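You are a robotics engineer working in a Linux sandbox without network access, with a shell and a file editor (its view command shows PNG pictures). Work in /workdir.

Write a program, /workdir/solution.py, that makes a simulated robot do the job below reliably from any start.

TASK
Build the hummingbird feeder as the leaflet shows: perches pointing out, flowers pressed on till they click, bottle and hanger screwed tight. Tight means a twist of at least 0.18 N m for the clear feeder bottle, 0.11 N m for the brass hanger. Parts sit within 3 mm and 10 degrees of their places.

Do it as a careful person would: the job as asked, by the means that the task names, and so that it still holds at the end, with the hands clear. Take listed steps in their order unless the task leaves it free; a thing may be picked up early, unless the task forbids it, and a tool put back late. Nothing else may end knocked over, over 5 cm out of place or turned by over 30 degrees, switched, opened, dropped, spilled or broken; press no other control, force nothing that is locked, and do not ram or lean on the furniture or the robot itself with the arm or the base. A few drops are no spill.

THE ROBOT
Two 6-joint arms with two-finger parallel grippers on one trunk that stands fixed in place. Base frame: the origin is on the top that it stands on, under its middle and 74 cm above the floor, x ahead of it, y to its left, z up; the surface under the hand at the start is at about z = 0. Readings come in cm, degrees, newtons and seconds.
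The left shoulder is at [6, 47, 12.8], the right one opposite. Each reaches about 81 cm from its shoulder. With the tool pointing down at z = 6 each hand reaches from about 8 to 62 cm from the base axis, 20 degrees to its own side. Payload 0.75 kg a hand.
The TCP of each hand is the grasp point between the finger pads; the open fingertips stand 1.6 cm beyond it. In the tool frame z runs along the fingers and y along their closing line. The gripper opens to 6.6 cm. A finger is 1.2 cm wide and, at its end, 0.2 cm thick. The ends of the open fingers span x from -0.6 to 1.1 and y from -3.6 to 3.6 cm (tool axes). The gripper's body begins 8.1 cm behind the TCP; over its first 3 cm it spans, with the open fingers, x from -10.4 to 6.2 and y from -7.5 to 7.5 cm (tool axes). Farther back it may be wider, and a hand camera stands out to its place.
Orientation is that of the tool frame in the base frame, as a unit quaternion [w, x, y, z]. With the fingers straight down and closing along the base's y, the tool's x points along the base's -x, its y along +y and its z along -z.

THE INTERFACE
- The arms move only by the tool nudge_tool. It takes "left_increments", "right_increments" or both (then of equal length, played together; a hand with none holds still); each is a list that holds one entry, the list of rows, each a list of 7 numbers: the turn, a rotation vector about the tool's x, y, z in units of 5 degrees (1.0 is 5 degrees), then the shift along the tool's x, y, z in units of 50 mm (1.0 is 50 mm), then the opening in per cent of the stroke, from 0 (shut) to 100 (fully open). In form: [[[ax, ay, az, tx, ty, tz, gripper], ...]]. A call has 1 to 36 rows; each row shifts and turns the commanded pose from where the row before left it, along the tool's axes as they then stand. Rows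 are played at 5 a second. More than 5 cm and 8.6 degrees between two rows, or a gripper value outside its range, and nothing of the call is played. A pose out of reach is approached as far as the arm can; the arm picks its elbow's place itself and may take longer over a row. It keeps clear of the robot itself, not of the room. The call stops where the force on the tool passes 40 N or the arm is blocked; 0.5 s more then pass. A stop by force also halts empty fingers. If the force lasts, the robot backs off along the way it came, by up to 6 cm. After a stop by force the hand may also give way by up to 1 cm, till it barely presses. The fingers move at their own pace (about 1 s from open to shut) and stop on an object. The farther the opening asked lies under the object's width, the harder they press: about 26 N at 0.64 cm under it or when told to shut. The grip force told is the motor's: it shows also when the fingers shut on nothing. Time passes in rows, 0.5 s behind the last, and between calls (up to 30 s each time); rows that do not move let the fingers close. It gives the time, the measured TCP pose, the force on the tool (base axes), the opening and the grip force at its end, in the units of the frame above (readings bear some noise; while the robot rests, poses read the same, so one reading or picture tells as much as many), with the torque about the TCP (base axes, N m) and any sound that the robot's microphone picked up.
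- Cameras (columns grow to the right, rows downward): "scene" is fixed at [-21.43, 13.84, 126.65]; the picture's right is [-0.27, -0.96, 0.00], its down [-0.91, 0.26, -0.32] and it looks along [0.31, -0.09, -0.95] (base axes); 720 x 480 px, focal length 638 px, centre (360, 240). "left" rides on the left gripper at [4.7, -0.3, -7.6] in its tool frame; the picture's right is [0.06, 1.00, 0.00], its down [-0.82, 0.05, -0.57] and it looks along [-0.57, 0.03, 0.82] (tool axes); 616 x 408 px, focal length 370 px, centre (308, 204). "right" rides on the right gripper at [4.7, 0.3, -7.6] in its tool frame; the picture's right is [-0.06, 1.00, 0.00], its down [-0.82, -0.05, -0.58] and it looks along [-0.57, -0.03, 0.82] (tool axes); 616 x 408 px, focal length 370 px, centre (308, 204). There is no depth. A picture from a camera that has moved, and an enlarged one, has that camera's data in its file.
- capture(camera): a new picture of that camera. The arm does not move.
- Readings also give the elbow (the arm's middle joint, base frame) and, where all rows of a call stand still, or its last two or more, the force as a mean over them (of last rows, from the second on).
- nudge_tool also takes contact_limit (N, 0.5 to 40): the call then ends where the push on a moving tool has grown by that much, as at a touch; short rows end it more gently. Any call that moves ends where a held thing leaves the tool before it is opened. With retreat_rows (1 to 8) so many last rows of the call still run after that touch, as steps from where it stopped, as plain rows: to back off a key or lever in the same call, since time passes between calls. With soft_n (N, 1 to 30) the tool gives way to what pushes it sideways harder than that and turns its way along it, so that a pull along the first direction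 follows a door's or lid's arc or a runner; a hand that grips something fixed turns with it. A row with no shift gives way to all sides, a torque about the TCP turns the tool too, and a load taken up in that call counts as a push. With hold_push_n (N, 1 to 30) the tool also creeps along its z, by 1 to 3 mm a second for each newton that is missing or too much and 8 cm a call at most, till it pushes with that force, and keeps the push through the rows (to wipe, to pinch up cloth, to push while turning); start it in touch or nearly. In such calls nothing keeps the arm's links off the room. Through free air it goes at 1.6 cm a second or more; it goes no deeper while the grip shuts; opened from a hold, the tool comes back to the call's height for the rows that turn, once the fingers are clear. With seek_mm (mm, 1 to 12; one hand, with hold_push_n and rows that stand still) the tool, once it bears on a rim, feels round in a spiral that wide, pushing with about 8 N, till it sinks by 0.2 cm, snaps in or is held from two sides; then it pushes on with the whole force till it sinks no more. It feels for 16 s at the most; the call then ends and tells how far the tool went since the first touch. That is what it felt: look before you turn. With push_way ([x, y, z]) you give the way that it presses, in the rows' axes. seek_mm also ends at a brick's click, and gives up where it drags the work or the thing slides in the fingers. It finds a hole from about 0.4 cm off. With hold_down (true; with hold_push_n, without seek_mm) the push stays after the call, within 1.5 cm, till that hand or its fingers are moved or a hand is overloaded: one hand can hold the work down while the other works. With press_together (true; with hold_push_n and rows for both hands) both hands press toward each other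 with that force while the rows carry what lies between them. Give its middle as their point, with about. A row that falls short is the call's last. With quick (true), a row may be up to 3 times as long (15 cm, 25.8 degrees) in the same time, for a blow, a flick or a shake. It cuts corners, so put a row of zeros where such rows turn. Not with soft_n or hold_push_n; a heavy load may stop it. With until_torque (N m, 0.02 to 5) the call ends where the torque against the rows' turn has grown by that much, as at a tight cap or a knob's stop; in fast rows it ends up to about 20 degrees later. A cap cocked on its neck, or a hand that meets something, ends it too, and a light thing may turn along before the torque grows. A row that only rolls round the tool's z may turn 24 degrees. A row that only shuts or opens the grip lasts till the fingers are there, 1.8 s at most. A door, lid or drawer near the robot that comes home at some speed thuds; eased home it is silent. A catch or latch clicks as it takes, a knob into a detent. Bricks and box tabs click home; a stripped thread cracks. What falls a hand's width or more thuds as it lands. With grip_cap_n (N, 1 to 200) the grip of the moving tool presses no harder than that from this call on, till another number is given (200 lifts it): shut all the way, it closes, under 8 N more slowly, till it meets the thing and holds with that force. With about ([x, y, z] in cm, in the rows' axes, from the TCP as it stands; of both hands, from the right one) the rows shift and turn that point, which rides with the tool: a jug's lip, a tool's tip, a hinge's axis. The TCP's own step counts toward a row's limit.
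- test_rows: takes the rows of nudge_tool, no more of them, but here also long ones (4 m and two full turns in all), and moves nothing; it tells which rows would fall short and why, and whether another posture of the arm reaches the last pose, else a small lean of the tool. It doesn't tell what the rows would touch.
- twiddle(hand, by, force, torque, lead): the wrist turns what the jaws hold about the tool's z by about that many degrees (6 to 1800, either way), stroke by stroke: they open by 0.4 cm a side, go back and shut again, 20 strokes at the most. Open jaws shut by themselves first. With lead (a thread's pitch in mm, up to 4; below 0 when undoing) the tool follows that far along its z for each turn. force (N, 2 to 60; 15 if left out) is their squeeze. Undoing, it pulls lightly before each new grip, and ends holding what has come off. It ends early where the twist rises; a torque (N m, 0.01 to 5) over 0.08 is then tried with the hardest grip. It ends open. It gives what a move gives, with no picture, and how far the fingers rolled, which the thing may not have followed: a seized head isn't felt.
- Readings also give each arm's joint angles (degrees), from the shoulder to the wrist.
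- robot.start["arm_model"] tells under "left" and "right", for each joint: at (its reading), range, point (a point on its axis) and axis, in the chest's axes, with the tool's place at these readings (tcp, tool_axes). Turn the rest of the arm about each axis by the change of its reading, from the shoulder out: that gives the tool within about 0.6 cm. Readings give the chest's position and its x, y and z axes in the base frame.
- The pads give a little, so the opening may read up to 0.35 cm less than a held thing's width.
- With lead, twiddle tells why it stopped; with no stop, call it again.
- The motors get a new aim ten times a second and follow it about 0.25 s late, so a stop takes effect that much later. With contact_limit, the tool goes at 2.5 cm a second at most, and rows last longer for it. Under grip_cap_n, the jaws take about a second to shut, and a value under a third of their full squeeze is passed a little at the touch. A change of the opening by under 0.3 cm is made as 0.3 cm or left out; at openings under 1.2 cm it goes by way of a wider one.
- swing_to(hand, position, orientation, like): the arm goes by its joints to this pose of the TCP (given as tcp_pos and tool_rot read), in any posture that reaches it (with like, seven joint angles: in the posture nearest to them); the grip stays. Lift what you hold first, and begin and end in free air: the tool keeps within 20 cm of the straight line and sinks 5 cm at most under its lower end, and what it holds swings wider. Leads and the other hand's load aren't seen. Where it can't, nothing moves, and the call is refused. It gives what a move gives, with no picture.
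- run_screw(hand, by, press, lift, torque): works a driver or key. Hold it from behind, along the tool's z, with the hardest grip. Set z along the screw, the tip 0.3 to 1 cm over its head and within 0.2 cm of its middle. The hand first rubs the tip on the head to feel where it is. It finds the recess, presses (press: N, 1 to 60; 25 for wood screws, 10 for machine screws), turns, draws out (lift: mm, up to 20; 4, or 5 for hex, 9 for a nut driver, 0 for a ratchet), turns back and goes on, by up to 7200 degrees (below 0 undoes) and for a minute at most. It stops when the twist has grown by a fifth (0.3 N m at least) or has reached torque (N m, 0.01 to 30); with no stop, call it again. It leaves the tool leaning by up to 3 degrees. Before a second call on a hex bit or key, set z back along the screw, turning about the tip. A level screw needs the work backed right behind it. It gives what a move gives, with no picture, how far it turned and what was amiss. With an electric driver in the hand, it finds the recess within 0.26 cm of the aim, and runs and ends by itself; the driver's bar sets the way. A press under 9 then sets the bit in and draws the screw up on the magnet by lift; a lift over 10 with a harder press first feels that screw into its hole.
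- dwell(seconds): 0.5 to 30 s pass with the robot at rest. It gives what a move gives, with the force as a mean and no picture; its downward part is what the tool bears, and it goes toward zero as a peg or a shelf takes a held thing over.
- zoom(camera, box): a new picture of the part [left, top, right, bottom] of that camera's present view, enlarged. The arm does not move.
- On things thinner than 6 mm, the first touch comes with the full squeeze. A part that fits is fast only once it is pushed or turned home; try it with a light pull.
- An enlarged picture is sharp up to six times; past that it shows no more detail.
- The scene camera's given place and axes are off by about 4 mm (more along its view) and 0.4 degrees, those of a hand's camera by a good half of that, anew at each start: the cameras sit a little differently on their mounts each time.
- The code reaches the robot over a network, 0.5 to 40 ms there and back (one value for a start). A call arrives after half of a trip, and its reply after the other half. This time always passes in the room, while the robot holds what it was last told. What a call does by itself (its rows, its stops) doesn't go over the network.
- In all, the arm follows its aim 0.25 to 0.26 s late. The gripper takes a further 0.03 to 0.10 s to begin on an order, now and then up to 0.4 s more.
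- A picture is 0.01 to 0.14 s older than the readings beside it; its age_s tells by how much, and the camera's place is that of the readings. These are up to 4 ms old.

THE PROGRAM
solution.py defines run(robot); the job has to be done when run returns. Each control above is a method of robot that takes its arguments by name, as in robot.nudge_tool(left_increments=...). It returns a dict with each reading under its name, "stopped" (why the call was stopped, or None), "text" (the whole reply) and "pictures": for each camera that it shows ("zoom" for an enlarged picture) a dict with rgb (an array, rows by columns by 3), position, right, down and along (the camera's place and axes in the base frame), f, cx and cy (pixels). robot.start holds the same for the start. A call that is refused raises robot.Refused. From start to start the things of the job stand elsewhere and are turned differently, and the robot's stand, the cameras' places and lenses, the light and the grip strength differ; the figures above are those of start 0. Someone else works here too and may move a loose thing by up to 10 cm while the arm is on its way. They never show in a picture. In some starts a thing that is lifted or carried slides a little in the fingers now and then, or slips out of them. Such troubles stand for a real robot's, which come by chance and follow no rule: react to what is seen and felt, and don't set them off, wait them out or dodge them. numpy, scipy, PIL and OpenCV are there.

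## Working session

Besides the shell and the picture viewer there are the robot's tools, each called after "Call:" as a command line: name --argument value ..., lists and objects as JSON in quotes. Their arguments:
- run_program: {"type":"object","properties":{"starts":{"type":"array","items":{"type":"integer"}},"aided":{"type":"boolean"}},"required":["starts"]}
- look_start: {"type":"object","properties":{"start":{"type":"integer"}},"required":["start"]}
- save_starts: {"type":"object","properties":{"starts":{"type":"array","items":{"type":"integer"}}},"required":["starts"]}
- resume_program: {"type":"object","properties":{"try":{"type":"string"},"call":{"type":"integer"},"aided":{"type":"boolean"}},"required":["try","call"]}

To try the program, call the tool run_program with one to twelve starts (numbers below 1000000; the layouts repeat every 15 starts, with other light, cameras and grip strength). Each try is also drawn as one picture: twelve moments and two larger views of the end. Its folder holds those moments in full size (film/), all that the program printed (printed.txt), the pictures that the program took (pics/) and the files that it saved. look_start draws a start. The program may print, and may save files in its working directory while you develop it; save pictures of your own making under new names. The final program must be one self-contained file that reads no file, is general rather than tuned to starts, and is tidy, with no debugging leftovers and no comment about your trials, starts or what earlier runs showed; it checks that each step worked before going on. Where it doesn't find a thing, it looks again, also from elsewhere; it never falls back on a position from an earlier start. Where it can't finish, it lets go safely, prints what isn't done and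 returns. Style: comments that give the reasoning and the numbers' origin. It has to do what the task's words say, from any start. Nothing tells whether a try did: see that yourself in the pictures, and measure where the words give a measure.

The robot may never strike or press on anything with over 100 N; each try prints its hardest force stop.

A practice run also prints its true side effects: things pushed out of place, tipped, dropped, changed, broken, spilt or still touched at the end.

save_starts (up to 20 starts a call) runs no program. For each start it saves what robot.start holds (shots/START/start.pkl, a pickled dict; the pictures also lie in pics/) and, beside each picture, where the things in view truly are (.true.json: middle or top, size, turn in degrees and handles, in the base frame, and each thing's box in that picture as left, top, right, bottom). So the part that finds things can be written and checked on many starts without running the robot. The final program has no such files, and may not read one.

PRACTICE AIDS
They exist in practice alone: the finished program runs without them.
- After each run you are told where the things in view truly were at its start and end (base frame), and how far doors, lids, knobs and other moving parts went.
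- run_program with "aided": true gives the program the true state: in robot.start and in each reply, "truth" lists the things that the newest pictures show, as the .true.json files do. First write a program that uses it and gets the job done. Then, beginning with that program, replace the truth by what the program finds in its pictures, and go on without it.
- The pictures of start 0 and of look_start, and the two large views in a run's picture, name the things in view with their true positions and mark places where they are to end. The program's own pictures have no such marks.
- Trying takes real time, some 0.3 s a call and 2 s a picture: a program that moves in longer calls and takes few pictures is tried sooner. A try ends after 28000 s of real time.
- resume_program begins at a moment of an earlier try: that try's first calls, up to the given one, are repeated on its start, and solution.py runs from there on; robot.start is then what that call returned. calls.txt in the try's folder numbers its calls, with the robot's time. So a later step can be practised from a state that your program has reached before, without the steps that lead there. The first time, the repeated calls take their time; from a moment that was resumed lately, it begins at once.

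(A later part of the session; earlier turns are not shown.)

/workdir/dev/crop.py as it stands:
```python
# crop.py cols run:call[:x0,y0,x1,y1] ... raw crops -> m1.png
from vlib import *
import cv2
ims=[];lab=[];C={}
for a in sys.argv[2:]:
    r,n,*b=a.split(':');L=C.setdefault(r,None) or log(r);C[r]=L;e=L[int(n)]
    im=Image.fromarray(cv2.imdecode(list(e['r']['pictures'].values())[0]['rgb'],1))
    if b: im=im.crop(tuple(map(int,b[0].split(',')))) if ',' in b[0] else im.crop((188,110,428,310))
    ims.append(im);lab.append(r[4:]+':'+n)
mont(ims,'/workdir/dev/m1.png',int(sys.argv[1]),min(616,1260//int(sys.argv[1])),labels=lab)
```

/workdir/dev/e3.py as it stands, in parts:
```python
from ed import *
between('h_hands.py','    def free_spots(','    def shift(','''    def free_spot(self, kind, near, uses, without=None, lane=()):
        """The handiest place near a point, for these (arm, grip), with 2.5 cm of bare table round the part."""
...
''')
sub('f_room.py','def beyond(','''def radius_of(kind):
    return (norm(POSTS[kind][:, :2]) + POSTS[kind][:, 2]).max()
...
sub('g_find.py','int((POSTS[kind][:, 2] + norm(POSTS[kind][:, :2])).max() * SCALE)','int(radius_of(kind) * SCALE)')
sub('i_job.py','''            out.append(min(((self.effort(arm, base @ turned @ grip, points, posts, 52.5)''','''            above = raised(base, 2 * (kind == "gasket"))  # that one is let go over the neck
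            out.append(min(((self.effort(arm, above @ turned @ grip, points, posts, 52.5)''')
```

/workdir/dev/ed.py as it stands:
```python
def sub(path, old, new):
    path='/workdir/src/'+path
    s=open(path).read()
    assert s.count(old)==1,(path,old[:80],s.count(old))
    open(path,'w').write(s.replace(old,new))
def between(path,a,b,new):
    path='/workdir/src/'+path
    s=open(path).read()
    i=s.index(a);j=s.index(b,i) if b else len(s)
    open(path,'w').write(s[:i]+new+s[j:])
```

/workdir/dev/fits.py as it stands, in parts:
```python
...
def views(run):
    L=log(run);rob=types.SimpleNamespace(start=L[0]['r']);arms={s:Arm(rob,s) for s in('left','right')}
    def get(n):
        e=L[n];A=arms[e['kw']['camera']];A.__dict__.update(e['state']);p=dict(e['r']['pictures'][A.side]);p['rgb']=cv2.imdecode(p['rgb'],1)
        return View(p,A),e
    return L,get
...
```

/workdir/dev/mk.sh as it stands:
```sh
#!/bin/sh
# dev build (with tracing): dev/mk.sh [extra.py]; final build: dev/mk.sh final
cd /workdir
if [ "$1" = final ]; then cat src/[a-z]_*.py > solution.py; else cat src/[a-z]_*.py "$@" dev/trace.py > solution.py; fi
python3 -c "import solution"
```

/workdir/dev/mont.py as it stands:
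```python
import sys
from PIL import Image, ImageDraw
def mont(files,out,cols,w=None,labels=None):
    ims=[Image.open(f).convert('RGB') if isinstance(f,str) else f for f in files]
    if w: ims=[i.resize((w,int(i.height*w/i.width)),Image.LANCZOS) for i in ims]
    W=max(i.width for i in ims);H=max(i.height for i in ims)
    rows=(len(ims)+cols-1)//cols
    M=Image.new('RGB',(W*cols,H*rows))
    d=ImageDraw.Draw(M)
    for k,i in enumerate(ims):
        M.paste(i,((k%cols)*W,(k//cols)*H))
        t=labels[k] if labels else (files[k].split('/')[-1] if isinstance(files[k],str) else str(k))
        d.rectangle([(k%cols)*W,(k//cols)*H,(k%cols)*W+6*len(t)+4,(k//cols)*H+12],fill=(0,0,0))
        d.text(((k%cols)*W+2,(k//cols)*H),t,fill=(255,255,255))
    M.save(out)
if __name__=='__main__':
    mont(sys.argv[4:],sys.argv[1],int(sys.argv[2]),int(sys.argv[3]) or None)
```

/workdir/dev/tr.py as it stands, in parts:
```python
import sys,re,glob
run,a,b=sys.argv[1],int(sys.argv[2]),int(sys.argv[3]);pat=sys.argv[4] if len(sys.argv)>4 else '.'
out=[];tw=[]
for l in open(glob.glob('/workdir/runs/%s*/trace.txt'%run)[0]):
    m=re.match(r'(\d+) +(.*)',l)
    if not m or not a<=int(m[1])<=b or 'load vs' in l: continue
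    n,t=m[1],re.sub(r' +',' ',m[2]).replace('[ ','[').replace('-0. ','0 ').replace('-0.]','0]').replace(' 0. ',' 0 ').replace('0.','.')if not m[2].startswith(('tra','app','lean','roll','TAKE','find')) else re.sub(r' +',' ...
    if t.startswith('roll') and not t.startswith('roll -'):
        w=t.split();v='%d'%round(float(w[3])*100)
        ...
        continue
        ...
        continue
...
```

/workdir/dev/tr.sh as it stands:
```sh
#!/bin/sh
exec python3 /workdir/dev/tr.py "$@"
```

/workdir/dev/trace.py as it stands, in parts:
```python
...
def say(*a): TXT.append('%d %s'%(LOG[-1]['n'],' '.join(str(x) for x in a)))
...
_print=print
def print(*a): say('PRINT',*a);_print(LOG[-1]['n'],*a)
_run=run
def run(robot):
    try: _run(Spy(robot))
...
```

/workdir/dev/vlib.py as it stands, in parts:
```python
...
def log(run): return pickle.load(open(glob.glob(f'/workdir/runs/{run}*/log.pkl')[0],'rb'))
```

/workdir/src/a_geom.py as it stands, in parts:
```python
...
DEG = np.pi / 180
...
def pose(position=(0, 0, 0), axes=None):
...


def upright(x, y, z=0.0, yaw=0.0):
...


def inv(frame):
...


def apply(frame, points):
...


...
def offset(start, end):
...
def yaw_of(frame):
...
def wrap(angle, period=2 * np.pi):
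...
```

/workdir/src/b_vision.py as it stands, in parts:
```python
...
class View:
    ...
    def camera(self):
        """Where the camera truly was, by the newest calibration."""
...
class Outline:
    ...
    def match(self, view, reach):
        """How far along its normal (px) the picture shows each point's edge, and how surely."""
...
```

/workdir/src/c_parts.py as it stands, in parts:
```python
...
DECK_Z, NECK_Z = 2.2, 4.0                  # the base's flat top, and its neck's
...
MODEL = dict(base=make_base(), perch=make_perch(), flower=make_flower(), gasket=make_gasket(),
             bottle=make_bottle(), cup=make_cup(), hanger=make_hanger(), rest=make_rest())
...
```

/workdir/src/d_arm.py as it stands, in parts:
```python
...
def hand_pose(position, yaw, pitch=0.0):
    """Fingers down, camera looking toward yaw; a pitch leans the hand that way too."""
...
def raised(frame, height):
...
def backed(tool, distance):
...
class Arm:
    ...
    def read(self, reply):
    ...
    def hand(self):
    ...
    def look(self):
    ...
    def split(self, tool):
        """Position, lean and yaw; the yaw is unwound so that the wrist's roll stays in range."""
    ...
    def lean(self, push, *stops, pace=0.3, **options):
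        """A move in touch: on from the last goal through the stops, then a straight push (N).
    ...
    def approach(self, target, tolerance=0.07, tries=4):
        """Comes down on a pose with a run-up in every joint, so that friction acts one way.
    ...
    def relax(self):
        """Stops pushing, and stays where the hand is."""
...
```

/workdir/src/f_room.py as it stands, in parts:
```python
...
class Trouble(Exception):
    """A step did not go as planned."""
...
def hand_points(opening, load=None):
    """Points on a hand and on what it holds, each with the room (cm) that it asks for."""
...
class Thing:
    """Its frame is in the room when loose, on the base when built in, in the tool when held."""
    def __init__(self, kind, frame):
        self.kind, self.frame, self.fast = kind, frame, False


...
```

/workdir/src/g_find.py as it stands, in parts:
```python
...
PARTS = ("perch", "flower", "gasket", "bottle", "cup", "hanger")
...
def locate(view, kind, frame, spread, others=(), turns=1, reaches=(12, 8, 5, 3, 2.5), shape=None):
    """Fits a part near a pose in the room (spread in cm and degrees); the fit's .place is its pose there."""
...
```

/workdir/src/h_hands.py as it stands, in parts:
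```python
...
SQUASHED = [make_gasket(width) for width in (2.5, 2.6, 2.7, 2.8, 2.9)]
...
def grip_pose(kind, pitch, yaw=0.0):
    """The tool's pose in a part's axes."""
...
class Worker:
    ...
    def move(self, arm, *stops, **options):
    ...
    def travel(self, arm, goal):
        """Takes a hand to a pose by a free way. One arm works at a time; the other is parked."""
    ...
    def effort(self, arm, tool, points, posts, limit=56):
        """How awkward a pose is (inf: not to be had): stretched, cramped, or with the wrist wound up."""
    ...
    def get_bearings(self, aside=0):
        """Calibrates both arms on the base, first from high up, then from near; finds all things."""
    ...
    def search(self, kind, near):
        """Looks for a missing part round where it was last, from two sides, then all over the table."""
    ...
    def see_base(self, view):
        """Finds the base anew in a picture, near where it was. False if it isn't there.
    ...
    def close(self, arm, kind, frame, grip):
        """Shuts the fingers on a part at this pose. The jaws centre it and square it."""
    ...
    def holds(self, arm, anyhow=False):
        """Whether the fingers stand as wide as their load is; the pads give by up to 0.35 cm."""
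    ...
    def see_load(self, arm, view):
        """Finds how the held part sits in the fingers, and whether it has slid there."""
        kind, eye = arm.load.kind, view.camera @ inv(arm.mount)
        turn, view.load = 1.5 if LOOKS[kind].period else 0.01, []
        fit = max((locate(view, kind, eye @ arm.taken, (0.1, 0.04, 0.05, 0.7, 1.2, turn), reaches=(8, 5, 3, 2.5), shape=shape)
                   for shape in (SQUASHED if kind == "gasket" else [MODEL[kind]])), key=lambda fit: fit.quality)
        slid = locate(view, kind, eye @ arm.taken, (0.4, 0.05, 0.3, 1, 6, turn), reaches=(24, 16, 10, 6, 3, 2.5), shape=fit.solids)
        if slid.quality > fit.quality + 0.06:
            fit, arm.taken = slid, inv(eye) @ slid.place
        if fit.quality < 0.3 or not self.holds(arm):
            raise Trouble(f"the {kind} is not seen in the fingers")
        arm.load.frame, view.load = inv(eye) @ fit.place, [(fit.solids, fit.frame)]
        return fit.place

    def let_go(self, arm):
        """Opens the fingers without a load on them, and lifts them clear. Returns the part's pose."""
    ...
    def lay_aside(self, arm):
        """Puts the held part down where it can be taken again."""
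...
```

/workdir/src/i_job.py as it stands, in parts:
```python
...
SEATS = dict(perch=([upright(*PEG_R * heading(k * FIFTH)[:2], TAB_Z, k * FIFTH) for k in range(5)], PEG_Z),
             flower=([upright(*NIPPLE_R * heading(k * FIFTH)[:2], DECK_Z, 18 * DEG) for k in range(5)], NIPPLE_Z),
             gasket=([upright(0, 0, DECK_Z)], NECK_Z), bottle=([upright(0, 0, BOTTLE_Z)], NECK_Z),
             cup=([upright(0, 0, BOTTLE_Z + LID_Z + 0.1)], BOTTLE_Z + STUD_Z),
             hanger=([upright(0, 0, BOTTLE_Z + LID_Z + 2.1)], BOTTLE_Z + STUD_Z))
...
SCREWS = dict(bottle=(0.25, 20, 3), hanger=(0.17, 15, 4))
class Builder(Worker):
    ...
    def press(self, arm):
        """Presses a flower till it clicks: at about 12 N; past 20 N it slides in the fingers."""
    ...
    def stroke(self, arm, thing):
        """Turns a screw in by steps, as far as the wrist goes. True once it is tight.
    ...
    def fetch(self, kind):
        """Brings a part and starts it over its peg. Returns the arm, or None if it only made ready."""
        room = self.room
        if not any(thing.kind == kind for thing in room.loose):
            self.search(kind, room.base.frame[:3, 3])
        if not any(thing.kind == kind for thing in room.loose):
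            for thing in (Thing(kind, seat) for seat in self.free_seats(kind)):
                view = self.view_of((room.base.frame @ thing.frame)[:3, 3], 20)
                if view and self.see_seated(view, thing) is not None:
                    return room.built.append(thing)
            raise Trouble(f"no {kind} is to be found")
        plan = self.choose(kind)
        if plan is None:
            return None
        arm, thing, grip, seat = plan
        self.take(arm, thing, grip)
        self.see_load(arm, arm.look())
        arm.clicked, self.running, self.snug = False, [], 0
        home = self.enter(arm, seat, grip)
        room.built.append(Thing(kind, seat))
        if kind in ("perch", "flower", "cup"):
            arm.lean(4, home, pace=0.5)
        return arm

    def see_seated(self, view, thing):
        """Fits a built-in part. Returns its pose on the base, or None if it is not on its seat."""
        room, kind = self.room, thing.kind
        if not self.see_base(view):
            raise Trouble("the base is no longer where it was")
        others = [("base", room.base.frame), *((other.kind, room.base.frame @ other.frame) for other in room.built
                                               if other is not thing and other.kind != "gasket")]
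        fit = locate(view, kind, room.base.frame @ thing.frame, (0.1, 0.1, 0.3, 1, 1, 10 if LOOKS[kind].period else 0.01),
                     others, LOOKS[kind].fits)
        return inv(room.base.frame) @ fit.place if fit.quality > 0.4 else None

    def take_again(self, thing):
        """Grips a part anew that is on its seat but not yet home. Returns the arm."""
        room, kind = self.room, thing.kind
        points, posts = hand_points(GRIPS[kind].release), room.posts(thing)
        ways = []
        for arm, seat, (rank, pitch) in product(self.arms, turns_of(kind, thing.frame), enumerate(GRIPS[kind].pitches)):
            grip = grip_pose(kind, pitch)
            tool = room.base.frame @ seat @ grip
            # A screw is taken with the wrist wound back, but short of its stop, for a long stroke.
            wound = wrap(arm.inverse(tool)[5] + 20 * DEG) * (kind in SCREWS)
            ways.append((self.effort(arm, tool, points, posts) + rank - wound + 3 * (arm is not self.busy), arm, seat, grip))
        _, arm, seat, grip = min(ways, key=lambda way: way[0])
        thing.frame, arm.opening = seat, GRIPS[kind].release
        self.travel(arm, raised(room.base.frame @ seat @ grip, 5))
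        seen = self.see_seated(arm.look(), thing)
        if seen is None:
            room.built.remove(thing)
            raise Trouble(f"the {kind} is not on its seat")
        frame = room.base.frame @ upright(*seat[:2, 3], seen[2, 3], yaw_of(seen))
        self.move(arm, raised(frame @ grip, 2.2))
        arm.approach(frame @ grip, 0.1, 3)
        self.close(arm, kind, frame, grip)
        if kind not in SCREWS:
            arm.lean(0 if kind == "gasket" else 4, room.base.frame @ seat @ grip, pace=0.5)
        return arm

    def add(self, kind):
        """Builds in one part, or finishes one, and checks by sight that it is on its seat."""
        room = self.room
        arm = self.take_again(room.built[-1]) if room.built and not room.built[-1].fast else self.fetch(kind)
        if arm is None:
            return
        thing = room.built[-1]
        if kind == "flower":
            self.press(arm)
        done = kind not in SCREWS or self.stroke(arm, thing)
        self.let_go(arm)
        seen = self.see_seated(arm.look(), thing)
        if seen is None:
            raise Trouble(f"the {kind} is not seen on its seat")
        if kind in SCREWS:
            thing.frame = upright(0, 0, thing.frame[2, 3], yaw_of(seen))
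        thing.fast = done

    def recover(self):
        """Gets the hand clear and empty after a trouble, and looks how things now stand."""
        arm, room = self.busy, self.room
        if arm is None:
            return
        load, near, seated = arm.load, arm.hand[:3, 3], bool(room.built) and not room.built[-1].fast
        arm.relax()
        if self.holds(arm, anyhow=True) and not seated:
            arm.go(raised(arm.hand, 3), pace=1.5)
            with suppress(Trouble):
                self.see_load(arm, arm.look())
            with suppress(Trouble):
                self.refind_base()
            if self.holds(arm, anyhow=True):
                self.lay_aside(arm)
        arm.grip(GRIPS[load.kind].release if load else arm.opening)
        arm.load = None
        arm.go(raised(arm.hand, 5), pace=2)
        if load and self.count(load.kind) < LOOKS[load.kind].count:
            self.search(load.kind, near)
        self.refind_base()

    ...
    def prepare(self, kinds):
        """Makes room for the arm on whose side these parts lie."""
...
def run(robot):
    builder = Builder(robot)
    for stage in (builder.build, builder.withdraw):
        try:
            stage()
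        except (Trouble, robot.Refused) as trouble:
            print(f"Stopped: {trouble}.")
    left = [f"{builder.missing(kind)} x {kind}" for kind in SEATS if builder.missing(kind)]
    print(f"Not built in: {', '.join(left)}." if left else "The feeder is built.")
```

View /workdir/dev/m1.png

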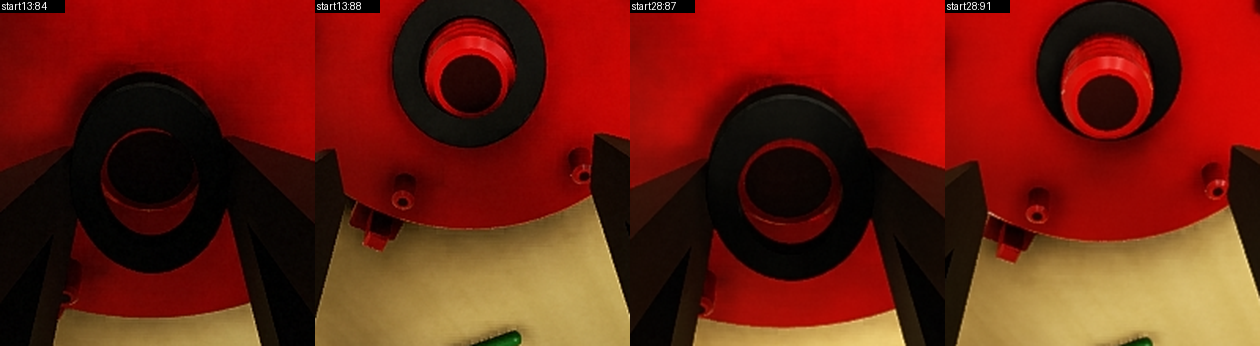

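```bash
cd /workdir/dev; cat > seatstat.py <<'EOF'
import re,glob,sys,numpy as np,collections
np.set_printoptions(precision=2,suppress=True)
S=collections.defaultdict(list)
for f in sum((glob.glob('/workdir/runs/%s*/trace.txt'%r) for r in sys.argv[1:]),[]):
    L=open(f).read().split('\n');by=collections.defaultdict(list)
    for l in L:
        m=re.match(r'(\d+) +fit (\w+) q([\d.]+) \[(.*)\]',l)
        if m: by[m[1]].append((m[2],float(m[3]),*map(float,m[4].split())))
    for n,v in by.items():
        if v[0][0].startswith(('base','feeder')) and not v[-1][0].startswith(('base','feeder','rest')):
            S[v[-1][0]].append(max((x for x in v if x[0]==v[-1][0]),key=lambda x:x[1])[1:])
for k,v in S.items():
    v=np.array(v);print(k,len(v),'q',np.percentile(v[:,0],[0,5,50]),'xy',np.percentile(np.hypot(v[:,1],v[:,2]),[50,95,100]),'z',np.percentile(v[:,3],[0,5,50,95,100]),'yaw',np.percentile(abs(v[:,6]),[50,95,100]))
EOF
python seatstat.py 026; cd ..; dev/tr.sh 026_start10 195 232 'grip|lean|!!|miss|PRINT|fit fl' | cut -c1-100 | tail -22; dev/tr.sh 026_start10 255 275 'TAKE|fit fl|find' | cut -c1-100; dev/tr.sh 026_start13 92 102 'TAKE|fit p|find' | cut -c1-100;  dev/tr.sh 026_start5 135 150 'fit b|PRINT|lean|grip' | cut -c1-100; dev/tr.sh 026_start14 80 95 'TAKE|PRINT|travel' | cut -c1-100
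```

```text
perch 39 q [0.7  0.71 0.82] xy [0.58 0.88 1.46] z [-2.3  -2.11 -1.3   0.43  0.8 ] yaw [0.3 1.  1. ]
flower 30 q [0.9  0.91 0.95] xy [0.25 0.72 0.86] z [-0.6  -0.46  0.4   2.1   2.8 ] yaw [0.4  1.95 3.5 ]
gasket 27 q [0.1  0.13 0.37] xy [0.57 1.11 1.34] z [-5.   -4.67  0.1   5.35  6.  ] yaw [0. 0. 0.]
bottle 30 q [0.76 0.77 0.86] xy [0.2  0.42 0.51] z [0.   0.25 2.4  6.12 6.5 ] yaw [0. 0. 0.]
cup 4 q [0.83 0.83 0.85] xy [0.66 1.04 1.1 ] z [-2.3  -2.27 -2.05 -1.75 -1.7 ] yaw [0. 0. 0.]
hanger 60 q [0.59 0.62 0.7 ] xy [0.45 0.83 0.98] z [-0.4   0.09  1.6   3.11  3.6 ] yaw [ 2.05 21.32 24.6 ]
197 fit flower q.63 [1. .3 1.8 -.1 0 0 ]
199 fit flower q.66 [. 0 .2 .1 -.4 -.4]
199 miss .23
204 fit flower q.65 [. -.1 .2 .1 -.5 -.4]
204 miss .10
209 fit flower q.70 [0 0 .7 .3 -1.1 -.2]
209 miss .10
213 fit flower q.69 [.1 0 . .1 -.2 0 ]
213 miss .02
214 lean 0 p[20.8 9.5 4.7] e[-0.6 0.3 0.4] F[1. -0.3 4. ] w2.31
215 lean 4 p[20.8 9.4 4.4] e[-0.5 -0.3 1.8] F[-0.38 1.83 11.09] w2.34
216 lean 10 p[20.8 9.4 4.3] e[-0.6 -0.3 1.3] F[-1.1 3.35 13.94] w2.34
217 lean 15 p[20.8 9.4 4.3] e[-0.6 -0.3 1.3] F[0.81 -1.49 16.75] w2.31
218 lean 20 p[20.8 9.4 4.3] e[-0.6 -0.3 1.3] F[1.13 -2.16 20.25] w2.31
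218 PRINT Trouble: the flower did not click.
220 grip 3.8 w 3.81 .1
225 fit flower q.94 [-.1 -.2 2.8 .1 -.1 3.5]
229 grip 0 w 2.45 32.9
230 lean 4 p[20.5 9. 4.7] e[0. -0.5 2.8] F[0.99 -2.76 12.35] w2.45
231 lean 10 p[20.5 9. 4.7] e[0. -0.5 2.7] F[1.44 -3.13 17.35] w2.45
232 !! None head pan, tilt: [17.9, 68.8] | heard: snap
232 lean 15 p[20.5 9. 4.6] e[-0.2 -0.4 2. ] F[-0.35 0.86 16.51] w2.45
255 fit flower q.88 [.8 -.1 .2 -.1 .5 0 ]
263 fit flower q.93 [.4 -.3 -.4 0 0 1.3]
263 TAKE flower left [9.91 34.44] pitch 30
265 fit flower q.00 [. 0 0 . 0 0]
265 find flower 
268 find flower (4.1 30.0)
273 TAKE flower left [4.1 30.04] pitch 0
275 fit flower q.88 [.1 .6 .1 0 0 .8]
94 fit perch q.85 [0 .7 -1.9 -.4 .2 -.6]
94 TAKE perch left [27.03 18.07] pitch -10
96 fit perch q.00 [0 0 . 0 0 .]
96 find perch 
99 find perch (24.1 24.3) (22.6 10.9)
139 fit base q.92 [.7 0 .1 0 . -.1]
140 lean 0 p[17.2 -1.8 3.6] e[-0.5 2.2 -2. ] F[-1.2 4.2 2.4] w1.49
141 lean 4 p[17.3 -1.8 2.9] e[-0.4 1.5 0.4] F[1.51 -2.15 8.5 ] w1.49
143 grip 2.8 w 2.78 .1
145 fit base q.00 [. 0 . 0 0 .]
145 PRINT Trouble: the base is no longer where it was.
147 grip 2.8 w 2.78 .1
150 fit base q.77 [2. 2.2 0 0 0 -.3]
80 TAKE perch left [18.07 29.63] pitch 10
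81 travel left p[18.2 29.2 7.6] e[0.3 0.3 3.1] F[3.3 -7.6 -1.9] w3.59 yaw -78
87 PRINT Trouble: there is no free way for the left arm.
91 travel left p[10.7 14.7 20.3] e[-0.4 -0.7 -3. ] F[0.1 8.3 -4.2] w1.51 yaw -150
93 travel left p[26.5 20. 5.2] e[1.5 -0.7 0.2] F[-5.6 6.2 0.3] w1.51 yaw 1
```

```bash
cd /workdir/dev; python crop.py 3 026_start5:{139,145,150}; cd ..; dev/tr.sh 026_start5 112 146 'TAKE|travel|!!' | cut -c1-170
```

```text
112 travel left p[21. 40. 7.9] e[0.8 -2. 5.2] F[6. -2.2 -1.2] w3.58 yaw -68
115 !! None left hand out of reach, approached as far as the arm can: row 1 (row 1: the arm would meet the robot's body; short by .5 cm and 1.0 degrees)
119 travel left p[17.3 4.9 23.1] e[-4.6 -2.1 -5.9] F[-0.5 11.6 -5.1] w6.59 yaw -150
120 TAKE perch left [35.68 22.57] pitch -20
121 travel left p[35.7 22.7 7.3] e[-0.7 0.5 -0.7] F[2.1 -0.3 4. ] w3.58 yaw -116
128 travel left p[17.6 -2. 6.7] e[2.2 -0.3 -1.2] F[0.3 -2. 4.3] w1.49 yaw -93
```

View /workdir/dev/m1.png

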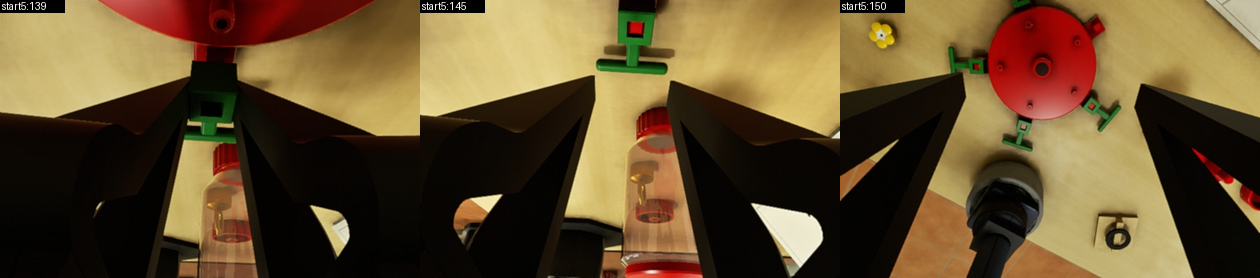

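```bash
cd /workdir/dev; cat > e4.py <<'EOF'
from ed import *
sub('f_room.py','self.kind, self.frame, self.fast = kind, frame, False','self.kind, self.frame, self.fast, self.tries = kind, frame, False, 0')
sub('i_job.py','if fit.quality > 0.4 else None','if fit.quality > 0.5 else None')
sub('i_job.py','self.travel(arm, raised(room.base.frame @ seat @ grip, 5))','self.travel(arm, backed(room.base.frame @ seat @ grip, 5))')
sub('i_job.py','arm.lean(0 if kind == "gasket" else 4, room.base.frame @ seat @ grip, pace=0.5)','arm.lean(4, room.base.frame @ seat @ grip, pace=0.5)')
between('i_job.py','    def add(','    def recover','''    def tamp(self, thing):
        """Pushes a cocked gasket down, fingertips astride the neck, across the way that they stood last."""
        room, arm, thing.tries = self.room, self.busy, thing.tries + 1
        if thing.tries > 4:
            room.built.remove(thing)
            raise Trouble("the gasket will not lie flat")
        arm.opening = 2.6  # the neck is 2.2 wide, the ring's hole 2.4
        points, posts, across = hand_points(arm.opening), room.posts(thing), yaw_of(arm.hand) + 80 * DEG
        tips = [hand_pose((0, 0, DECK_Z + 0.45), yaw) @ pose((-0.33, 0, -1.62)) for yaw in np.arange(24) * 15 * DEG]
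        tip = min(tips, key=lambda tip: self.effort(arm, room.base.frame @ tip, points, posts)
                  + 3 * abs(wrap(yaw_of(room.base.frame @ tip) - across, np.pi)))
        self.travel(arm, raised(room.base.frame @ tip, 6))
        if not self.see_base(arm.look()):
            raise Trouble("the base is no longer where it was")
        self.move(arm, raised(room.base.frame @ tip, 3.5))
        if not arm.approach(raised(room.base.frame @ tip, 2.3), 0.08, 3):
            raise Trouble("the hand met something above the gasket")
        arm.lean(3, room.base.frame @ tip)
        arm.relax()
        self.move(arm, raised(arm.hand, 6), pace=2)
        return arm

    def add(self, kind):
        """Builds in one part, or goes on with one, and checks by sight that it is down on its seat."""
        room = self.room
        if room.built and not room.built[-1].fast:
            arm = (self.tamp if kind == "gasket" else self.take_again)(room.built[-1])
        else:
            arm = self.fetch(kind)
        if arm is None:
            return
        thing = room.built[-1]
        if kind == "flower":
            self.press(arm)
        done = kind not in SCREWS or self.stroke(arm, thing)
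        if arm.load:
            self.let_go(arm)
        seen = self.see_seated(arm.look(), thing)
        if seen is None and kind != "gasket":
            raise Trouble(f"the {kind} is not seen on its seat")
        if kind in SCREWS:
            thing.frame = upright(0, 0, thing.frame[2, 3], yaw_of(seen))
        # The task allows 0.3 cm; a picture tells the height to about 0.1 cm.
        thing.fast = done and seen is not None and (kind in SCREWS or seen[2, 3] - thing.frame[2, 3] < 0.2)

''')
sub('i_job.py','except (Trouble, robot.Refused) as trouble:','except Exception as trouble:  # whatever it was, the hand must not stay in the work')
sub('i_job.py','''            print(f"Stopped: {trouble}.")''','''            print(f"Stopped: {trouble!r}")''')
EOF
python e4.py
cat > xg.py <<'EOF'

def build(s):
    s.get_bearings();s.prepare(PARTS[2:]);R=s.room;out=[]
    def z(A):
        t=[t for t in A.robot.capture(camera=A.side)['truth'] if t['name']=='black gasket'];return (t[0]['centre'][2],t[0]['tilt']) if t else (-1,0)
    for k in range(8):
        try:
            o=''
            for _ in range(7):
                s.add('gasket')
                if R.built: h=z(s.busy);o+='%.1f/%d%s '%(*h,'+' if R.built[-1].fast else '')
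                if R.built and R.built[-1].fast: break
            out.append(o);A=s.busy
            R.built.pop();g=grip_pose('gasket',0);F=A.hand@inv(g);F=upright(*R.base.frame[:2,3],2.53,yaw_of(F));A.opening=4.4
            s.move(A,raised(F@g,2.5));A.approach(F@g,.1,2);s.close(A,'gasket',F,g);s.move(A,raised(A.goal,4),pace=1)
            if not s.holds(A): out.append('stuck');A.load=None;R.built.append(Thing('gasket',SEATS['gasket'][0][0]));continue
            s.lay_aside(A)
        except Trouble as e: out.append(o+str(e)[-25:]);R.built=[];s.recover()
    _print(out)
Builder.build=build
EOF
cd ..; python - <<'EOF'
s=open('dev/trace.py').read()
s=s.replace("def print(*a): say('PRINT',*a);","def print(*a):\n    if str(a[0]).startswith('Stopped'): say(traceback.format_exc())\n    say('PRINT',*a);")
open('dev/trace.py','w').write(s)
EOF
dev/mk.sh dev/xg.py
```

```text
(no output)
```

Call:
run_program --starts '[13,28]' --aided true

```text
start 13: the program ran to its end; ended at 1235 s after 675 calls; force stops 0; side effects: none; picture: runs/030_start13/film.png
truly, at the start (base frame, cm): feeder base middle [14.4, 5.9, 2.0], turned -89.0 degrees; green perch middle [27.1, 17.0, 0.8], turned -89.0 degrees; green perch middle [26.8, 34.3, 0.8], turned -72.0 degrees; clear feeder bottle middle [18.3, -7.9, 7.1], turned -91.0 degrees
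truly, at the end (base frame, cm): feeder base middle [20.0, 1.6, 2.0], turned -89.0 degrees; green perch middle [16.9, 20.7, 0.8], turned -99.0 degrees; green perch middle [27.1, 17.0, 0.8], turned -89.0 degrees; black gasket middle [20.6, 1.6, 3.5], turned 173.0 degrees; yellow flower middle [7.3, 20.6, 0.8], turned -104.0 degrees; yellow flower middle [7.6, 26.5, 0.8], turned -82.0 degrees; clear feeder bottle middle [20.0, -16.0, 7.1], turned -46.0 degrees
['3.4/24 2.4/0+ ', '3.4/24 2.4/0+ e is now the measured one', '2.4/0 2.4/0+ ', '2.4/0 2.4/0+ e is now the measured one', '3.4/22 2.4/0+ ', '3.4/22 2.4/0+ e is now the measured one', '3.4/23 2.4/0+ ', '3.4/23 2.4/0+ e is now the measured one', '2.4/0 2.4/0+ ', '2.4/0 2.4/0+ e is now the measured one', '2.4/0 2.4/0+ ', '2.4/0 2.4/0+ e is now the measured one', 'no gasket is to be found', 'no gasket is to be found']
675 Not built in: 5 x perch, 5 x flower, 1 x gasket, 1 x bottle, 1 x cup, 1 x hanger.

start 28: the program ran to its end; ended at 923 s after 511 calls; force stops 1, the hardest at 40 N; side effects: none; picture: runs/030_start28/film.png
truly, at the start (base frame, cm): feeder base middle [14.4, 5.9, 2.0], turned -89.0 degrees; green perch middle [27.1, 17.0, 0.8], turned -89.0 degrees; green perch middle [26.8, 34.3, 0.8], turned -72.0 degrees; red ant guard cup middle [13.9, -26.6, 1.0], turned -78.0 degrees; clear feeder bottle middle [18.3, -7.9, 7.1], turned -91.0 degrees; brass hanger middle [-1.9, -24.4, 2.1], turned -129.0 degrees; leaflet middle [45.4, 3.5, 13.3], turned -100.0 degrees
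truly, at the end (base frame, cm): feeder base middle [20.7, 1.5, 2.0], turned -90.0 degrees; green perch middle [16.9, 20.7, 0.8], turned -99.0 degrees; green perch middle [17.4, 29.2, 0.8], turned -107.0 degrees; green perch middle [18.1, 35.8, 0.8], turned -83.0 degrees; green perch middle [27.1, 17.0, 0.8], turned -89.0 degrees; green perch middle [26.8, 34.3, 0.8], turned -72.0 degrees; black gasket middle [21.5, 1.2, 3.6], turned 103.0 degrees; red ant guard cup middle [13.9, -26.6, 1.0], turned -78.0 degrees; yellow flower middle [2.3, 10.1, 0.8], turned -122.0 degrees; yellow flower middle [3.4, 33.6, 0.8], turned -108.0 degrees; yellow flower middle [7.6, 26.5, 0.8], turned -82.0 degrees; clear feeder bottle middle [20.0, -16.1, 7.1], turned -46.0 degrees; brass hanger middle [-1.9, -24.4, 2.1], turned -129.0 degrees
['3.5/40 3.5/39 3.5/37 3.4/24 2.4/0+ ', '3.5/40 3.5/39 3.5/37 3.4/24 2.4/0+ e is now the measured one', '2.4/0+ ', '2.4/0+ e is now the measured one', '3.3/21 2.4/0+ ', '3.3/21 2.4/0+ e is now the measured one', 'no gasket is to be found', 'no gasket is to be found', 'no gasket is to be found', 'no gasket is to be found', 'no gasket is to be found']
511 Not built in: 5 x perch, 5 x flower, 1 x gasket, 1 x bottle, 1 x cup, 1 x hanger.
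```

```bash
cd /workdir/dev; python - <<'EOF' > /tmp/a
from vlib import *
import sys
o=[]
for r in('030_start13','030_start28'):
  L=log(r);prev=None
  for e in L:
    t=[t for t in e['r'].get('truth',[]) if t['name']=='black gasket'];b=[t for t in e['r'].get('truth',[]) if t['name']=='feeder base']
    if t and e['call']=='capture' and 'state' in e:
        t=t[0]
        if prev and prev[1]['centre'][2]>4.1 and t['centre'][2]<3.8 and t['centre'][0]>19 and abs(t['centre'][1]-1.6)<1:
            print(r,prev[0],prev[1]['centre'],prev[1]['tilt'],e['n'],t['centre'],t['tilt'],file=sys.stderr);o+=['%s:%d:228,110,388,260'%(r,prev[0]),'%s:%d:228,20,388,170'%(r,e['n'])]
        prev=(e['n'],t)
print(' '.join(o))
EOF
python crop.py 8 $(cat /tmp/a)
```

```text
030_start13 83 [20.8, 1.7, 4.5] 0 87 [20.8, 1.7, 3.4] 24
030_start28 83 [20.9, 1.7, 4.8] 3 87 [20.9, 1.7, 3.5] 40
030_start28 163 [21.3, 1.3, 4.5] 0 167 [21.4, 1.5, 2.4] 0
```

View /workdir/dev/m1.png

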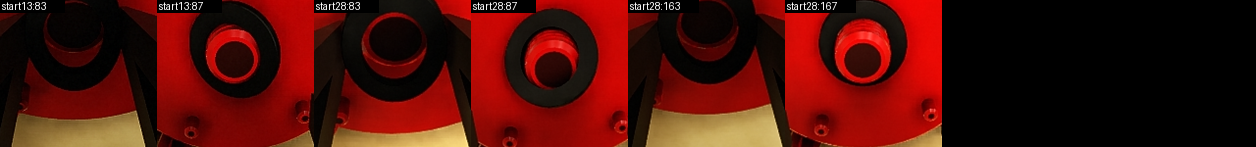

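```bash
cd /workdir/dev; cat > t5.py <<'EOF'
from fits import *
for run in ('029_start13','029_start28','030_start13','030_start28'):
    L,get=views(run)
    for n,e in enumerate(L):
        F=[f for f in e.get('fits',[]) if f[0]=='held gasket']
        t=[t for t in e['r'].get('truth',[]) if t['name']=='black gasket']
        if not F or not t: continue
        v,_=get(n);f=max(F[:5],key=lambda f:f[5]);G=v.camera@f[3];V=v.camera@f[1]
        c=apply(inv(G),t[0]['centre'])-(0,0,.2)
        print(run[2:],n,'truth-taken',(c*10).round(1),'fit-taken',(offset(G,V)*10)[:3].round(1),'q%.2f'%f[5],'tilt',t[0]['tilt'])
EOF
python t5.py
```

```text
9_start13 78 truth-taken [ 0.5 -2.6  1.8] fit-taken [0.7 0.  0.4] q0.85 tilt 0
9_start13 80 truth-taken [2.3 0.7 1.9] fit-taken [0.7 0.  0.4] q0.79 tilt 1
9_start13 84 truth-taken [2.  1.2 1.4] fit-taken [0.7 0.  0.4] q0.63 tilt 1
9_start28 80 truth-taken [-0.2 -2.2  1.8] fit-taken [0.4 0.  0.1] q0.84 tilt 0
9_start28 82 truth-taken [1.6 0.5 1.2] fit-taken [0.4 0.  0.1] q0.77 tilt 1
9_start28 87 truth-taken [1.1 0.2 1.2] fit-taken [0.4 0.  0.2] q0.78 tilt 0
0_start13 78 truth-taken [-0.1 -2.4  0.9] fit-taken [0.8 0.2 0.1] q0.79 tilt 1
0_start13 80 truth-taken [ 1.8 -0.   1.6] fit-taken [0.7 0.2 0.2] q0.75 tilt 1
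0_start13 83 truth-taken [ 2.1 -0.7  1.1] fit-taken [0.7 0.2 0.1] q0.54 tilt 0
0_start28 78 truth-taken [-0.7 -1.9  4.1] fit-taken [1.5 0.2 0.5] q0.74 tilt 0
0_start28 80 truth-taken [0.8 0.7 3.9] fit-taken [1.4 0.2 0.6] q0.65 tilt 2
0_start28 83 truth-taken [-0.1  0.   3.7] fit-taken [0. 0. 0.] q0.72 tilt 3
0_start28 138 truth-taken [ 1.   0.7 -5.1] fit-taken [-2.   0.3 -0.1] q0.62 tilt 0
0_start28 158 truth-taken [ 2.2 -2.6  1.7] fit-taken [ 1.1  0.1 -0.2] q0.89 tilt 0
0_start28 160 truth-taken [2.5 0.4 1.1] fit-taken [ 1.   0.1 -0.1] q0.84 tilt 1
0_start28 163 truth-taken [1.8 0.  1. ] fit-taken [ 1.   0.1 -0.1] q0.80 tilt 0
```

```bash
cd /workdir/dev; cat > t5.py <<'EOF'
from fits import *
for run in ('029_start13','029_start28','030_start13','030_start28'):
    L,get=views(run);g0=None
    for n,e in enumerate(L):
        F=[f for f in e.get('fits',[]) if f[0]=='held gasket']
        t=[t for t in e['r'].get('truth',[]) if t['name']=='black gasket']
        if not F or not t or n==138: continue
        v,_=get(n);G=v.camera@F[0][3];o=[]
        c=apply(inv(G),t[0]['centre'])-(0,0,.2)
        for sp in ((.1,.04,.25,.7,1.2,.01),(.02,.04,.25,.7,.5,.01)):
            f=max((locate(v,'gasket',G,sp,reaches=(12,8,5,3,2.5),shape=s) for s in SQUASHED),key=lambda f:f.quality)
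            o.append('q%.2f w%d %s'%(f.quality,SQUASHED.index(f.solids),(offset(G,f.place)*[10,10,10,57,57,57])[[0,2,4]].round(1)))
        print(run[2:],n,'z %.1f'%(c[2]*10-1.2),*o)
EOF
python t5.py
```

```text
9_start13 78 z 0.6 q0.87 w1 [ 0.2  1.3 -0.2] q0.85 w1 [0.1 1.6 0. ]
9_start13 80 z 0.7 q0.82 w1 [ 0.2  1.3 -0.1] q0.80 w1 [0.  1.5 0. ]
9_start13 84 z 0.2 q0.65 w1 [ 0.2  1.3 -0.1] q0.60 w1 [0.  1.5 0.1]
9_start28 80 z 0.6 q0.85 w3 [ 0.4  0.3 -0.3] q0.86 w3 [0.1 0.6 0.1]
9_start28 82 z 0.0 q0.77 w3 [ 0.3  0.3 -0.3] q0.77 w3 [0.1 0.6 0. ]
9_start28 87 z -0.0 q0.78 w3 [ 0.3  0.3 -0.2] q0.78 w3 [0.1 0.6 0. ]
0_start13 78 z -0.3 q0.80 w1 [ 0.6  0.4 -0.4] q0.75 w0 [-0.   1.3 -0.1]
0_start13 80 z 0.4 q0.75 w1 [ 0.5  0.5 -0.2] q0.70 w1 [0.1 1.1 0.1]
0_start13 83 z -0.1 q0.56 w1 [ 0.6  0.4 -0.4] q0.54 w0 [-0.   1.3 -0. ]
0_start28 78 z 2.9 q0.77 w3 [-0.   2.5 -0.7] q0.83 w3 [-0.   2.4 -0.2]
0_start28 80 z 2.7 q0.69 w3 [-0.1  2.6 -0.6] q0.74 w3 [-0.1  2.5 -0.2]
0_start28 83 z 2.5 q0.73 w4 [0.  0.1 0.3] q0.73 w4 [0.  0.1 0.1]
0_start28 158 z 0.5 q0.88 w3 [ 1.4 -0.7 -0.4] q0.86 w2 [0.1 1.1 0.4]
0_start28 160 z -0.1 q0.84 w3 [ 1.4 -0.7 -0.5] q0.80 w2 [0.1 1.1 0.3]
0_start28 163 z -0.2 q0.82 w3 [ 1.3 -0.6 -0.4] q0.79 w2 [0.1 1.  0.4]
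```

```bash
cd /workdir/dev; cat > e5.py <<'EOF'
from ed import *
between('h_hands.py','        fit = max((locate(view, kind, eye @ arm.taken','        slid = locate','''        shapes, spread = [MODEL[kind]], (0.1, 0.04, 0.05, 0.7, 1.2, turn)
        if kind == "gasket":  # as it is squashed, the ring may ride up the fingers
            shapes, spread = SQUASHED, (0.03, 0.04, 0.25, 0.7, 0.6, turn)
        fit = max((locate(view, kind, eye @ arm.taken, spread, reaches=(10, 6, 3, 2.5), shape=shape) for shape in shapes),
                  key=lambda fit: fit.quality)
''')
sub('i_job.py','if thing.tries > 4:','if thing.tries > 7:')
sub('i_job.py','arm.opening = 2.6  #','arm.opening = 2.45  #')
sub('i_job.py','''                if view and self.see_seated(view, thing) is not None:
''','''                if view and (kind == "gasket" or self.see_seated(view, thing) is not None):  # a gasket may be cocked
''')
EOF
python e5.py; cd ..; dev/mk.sh
```

```text
(no output)
```

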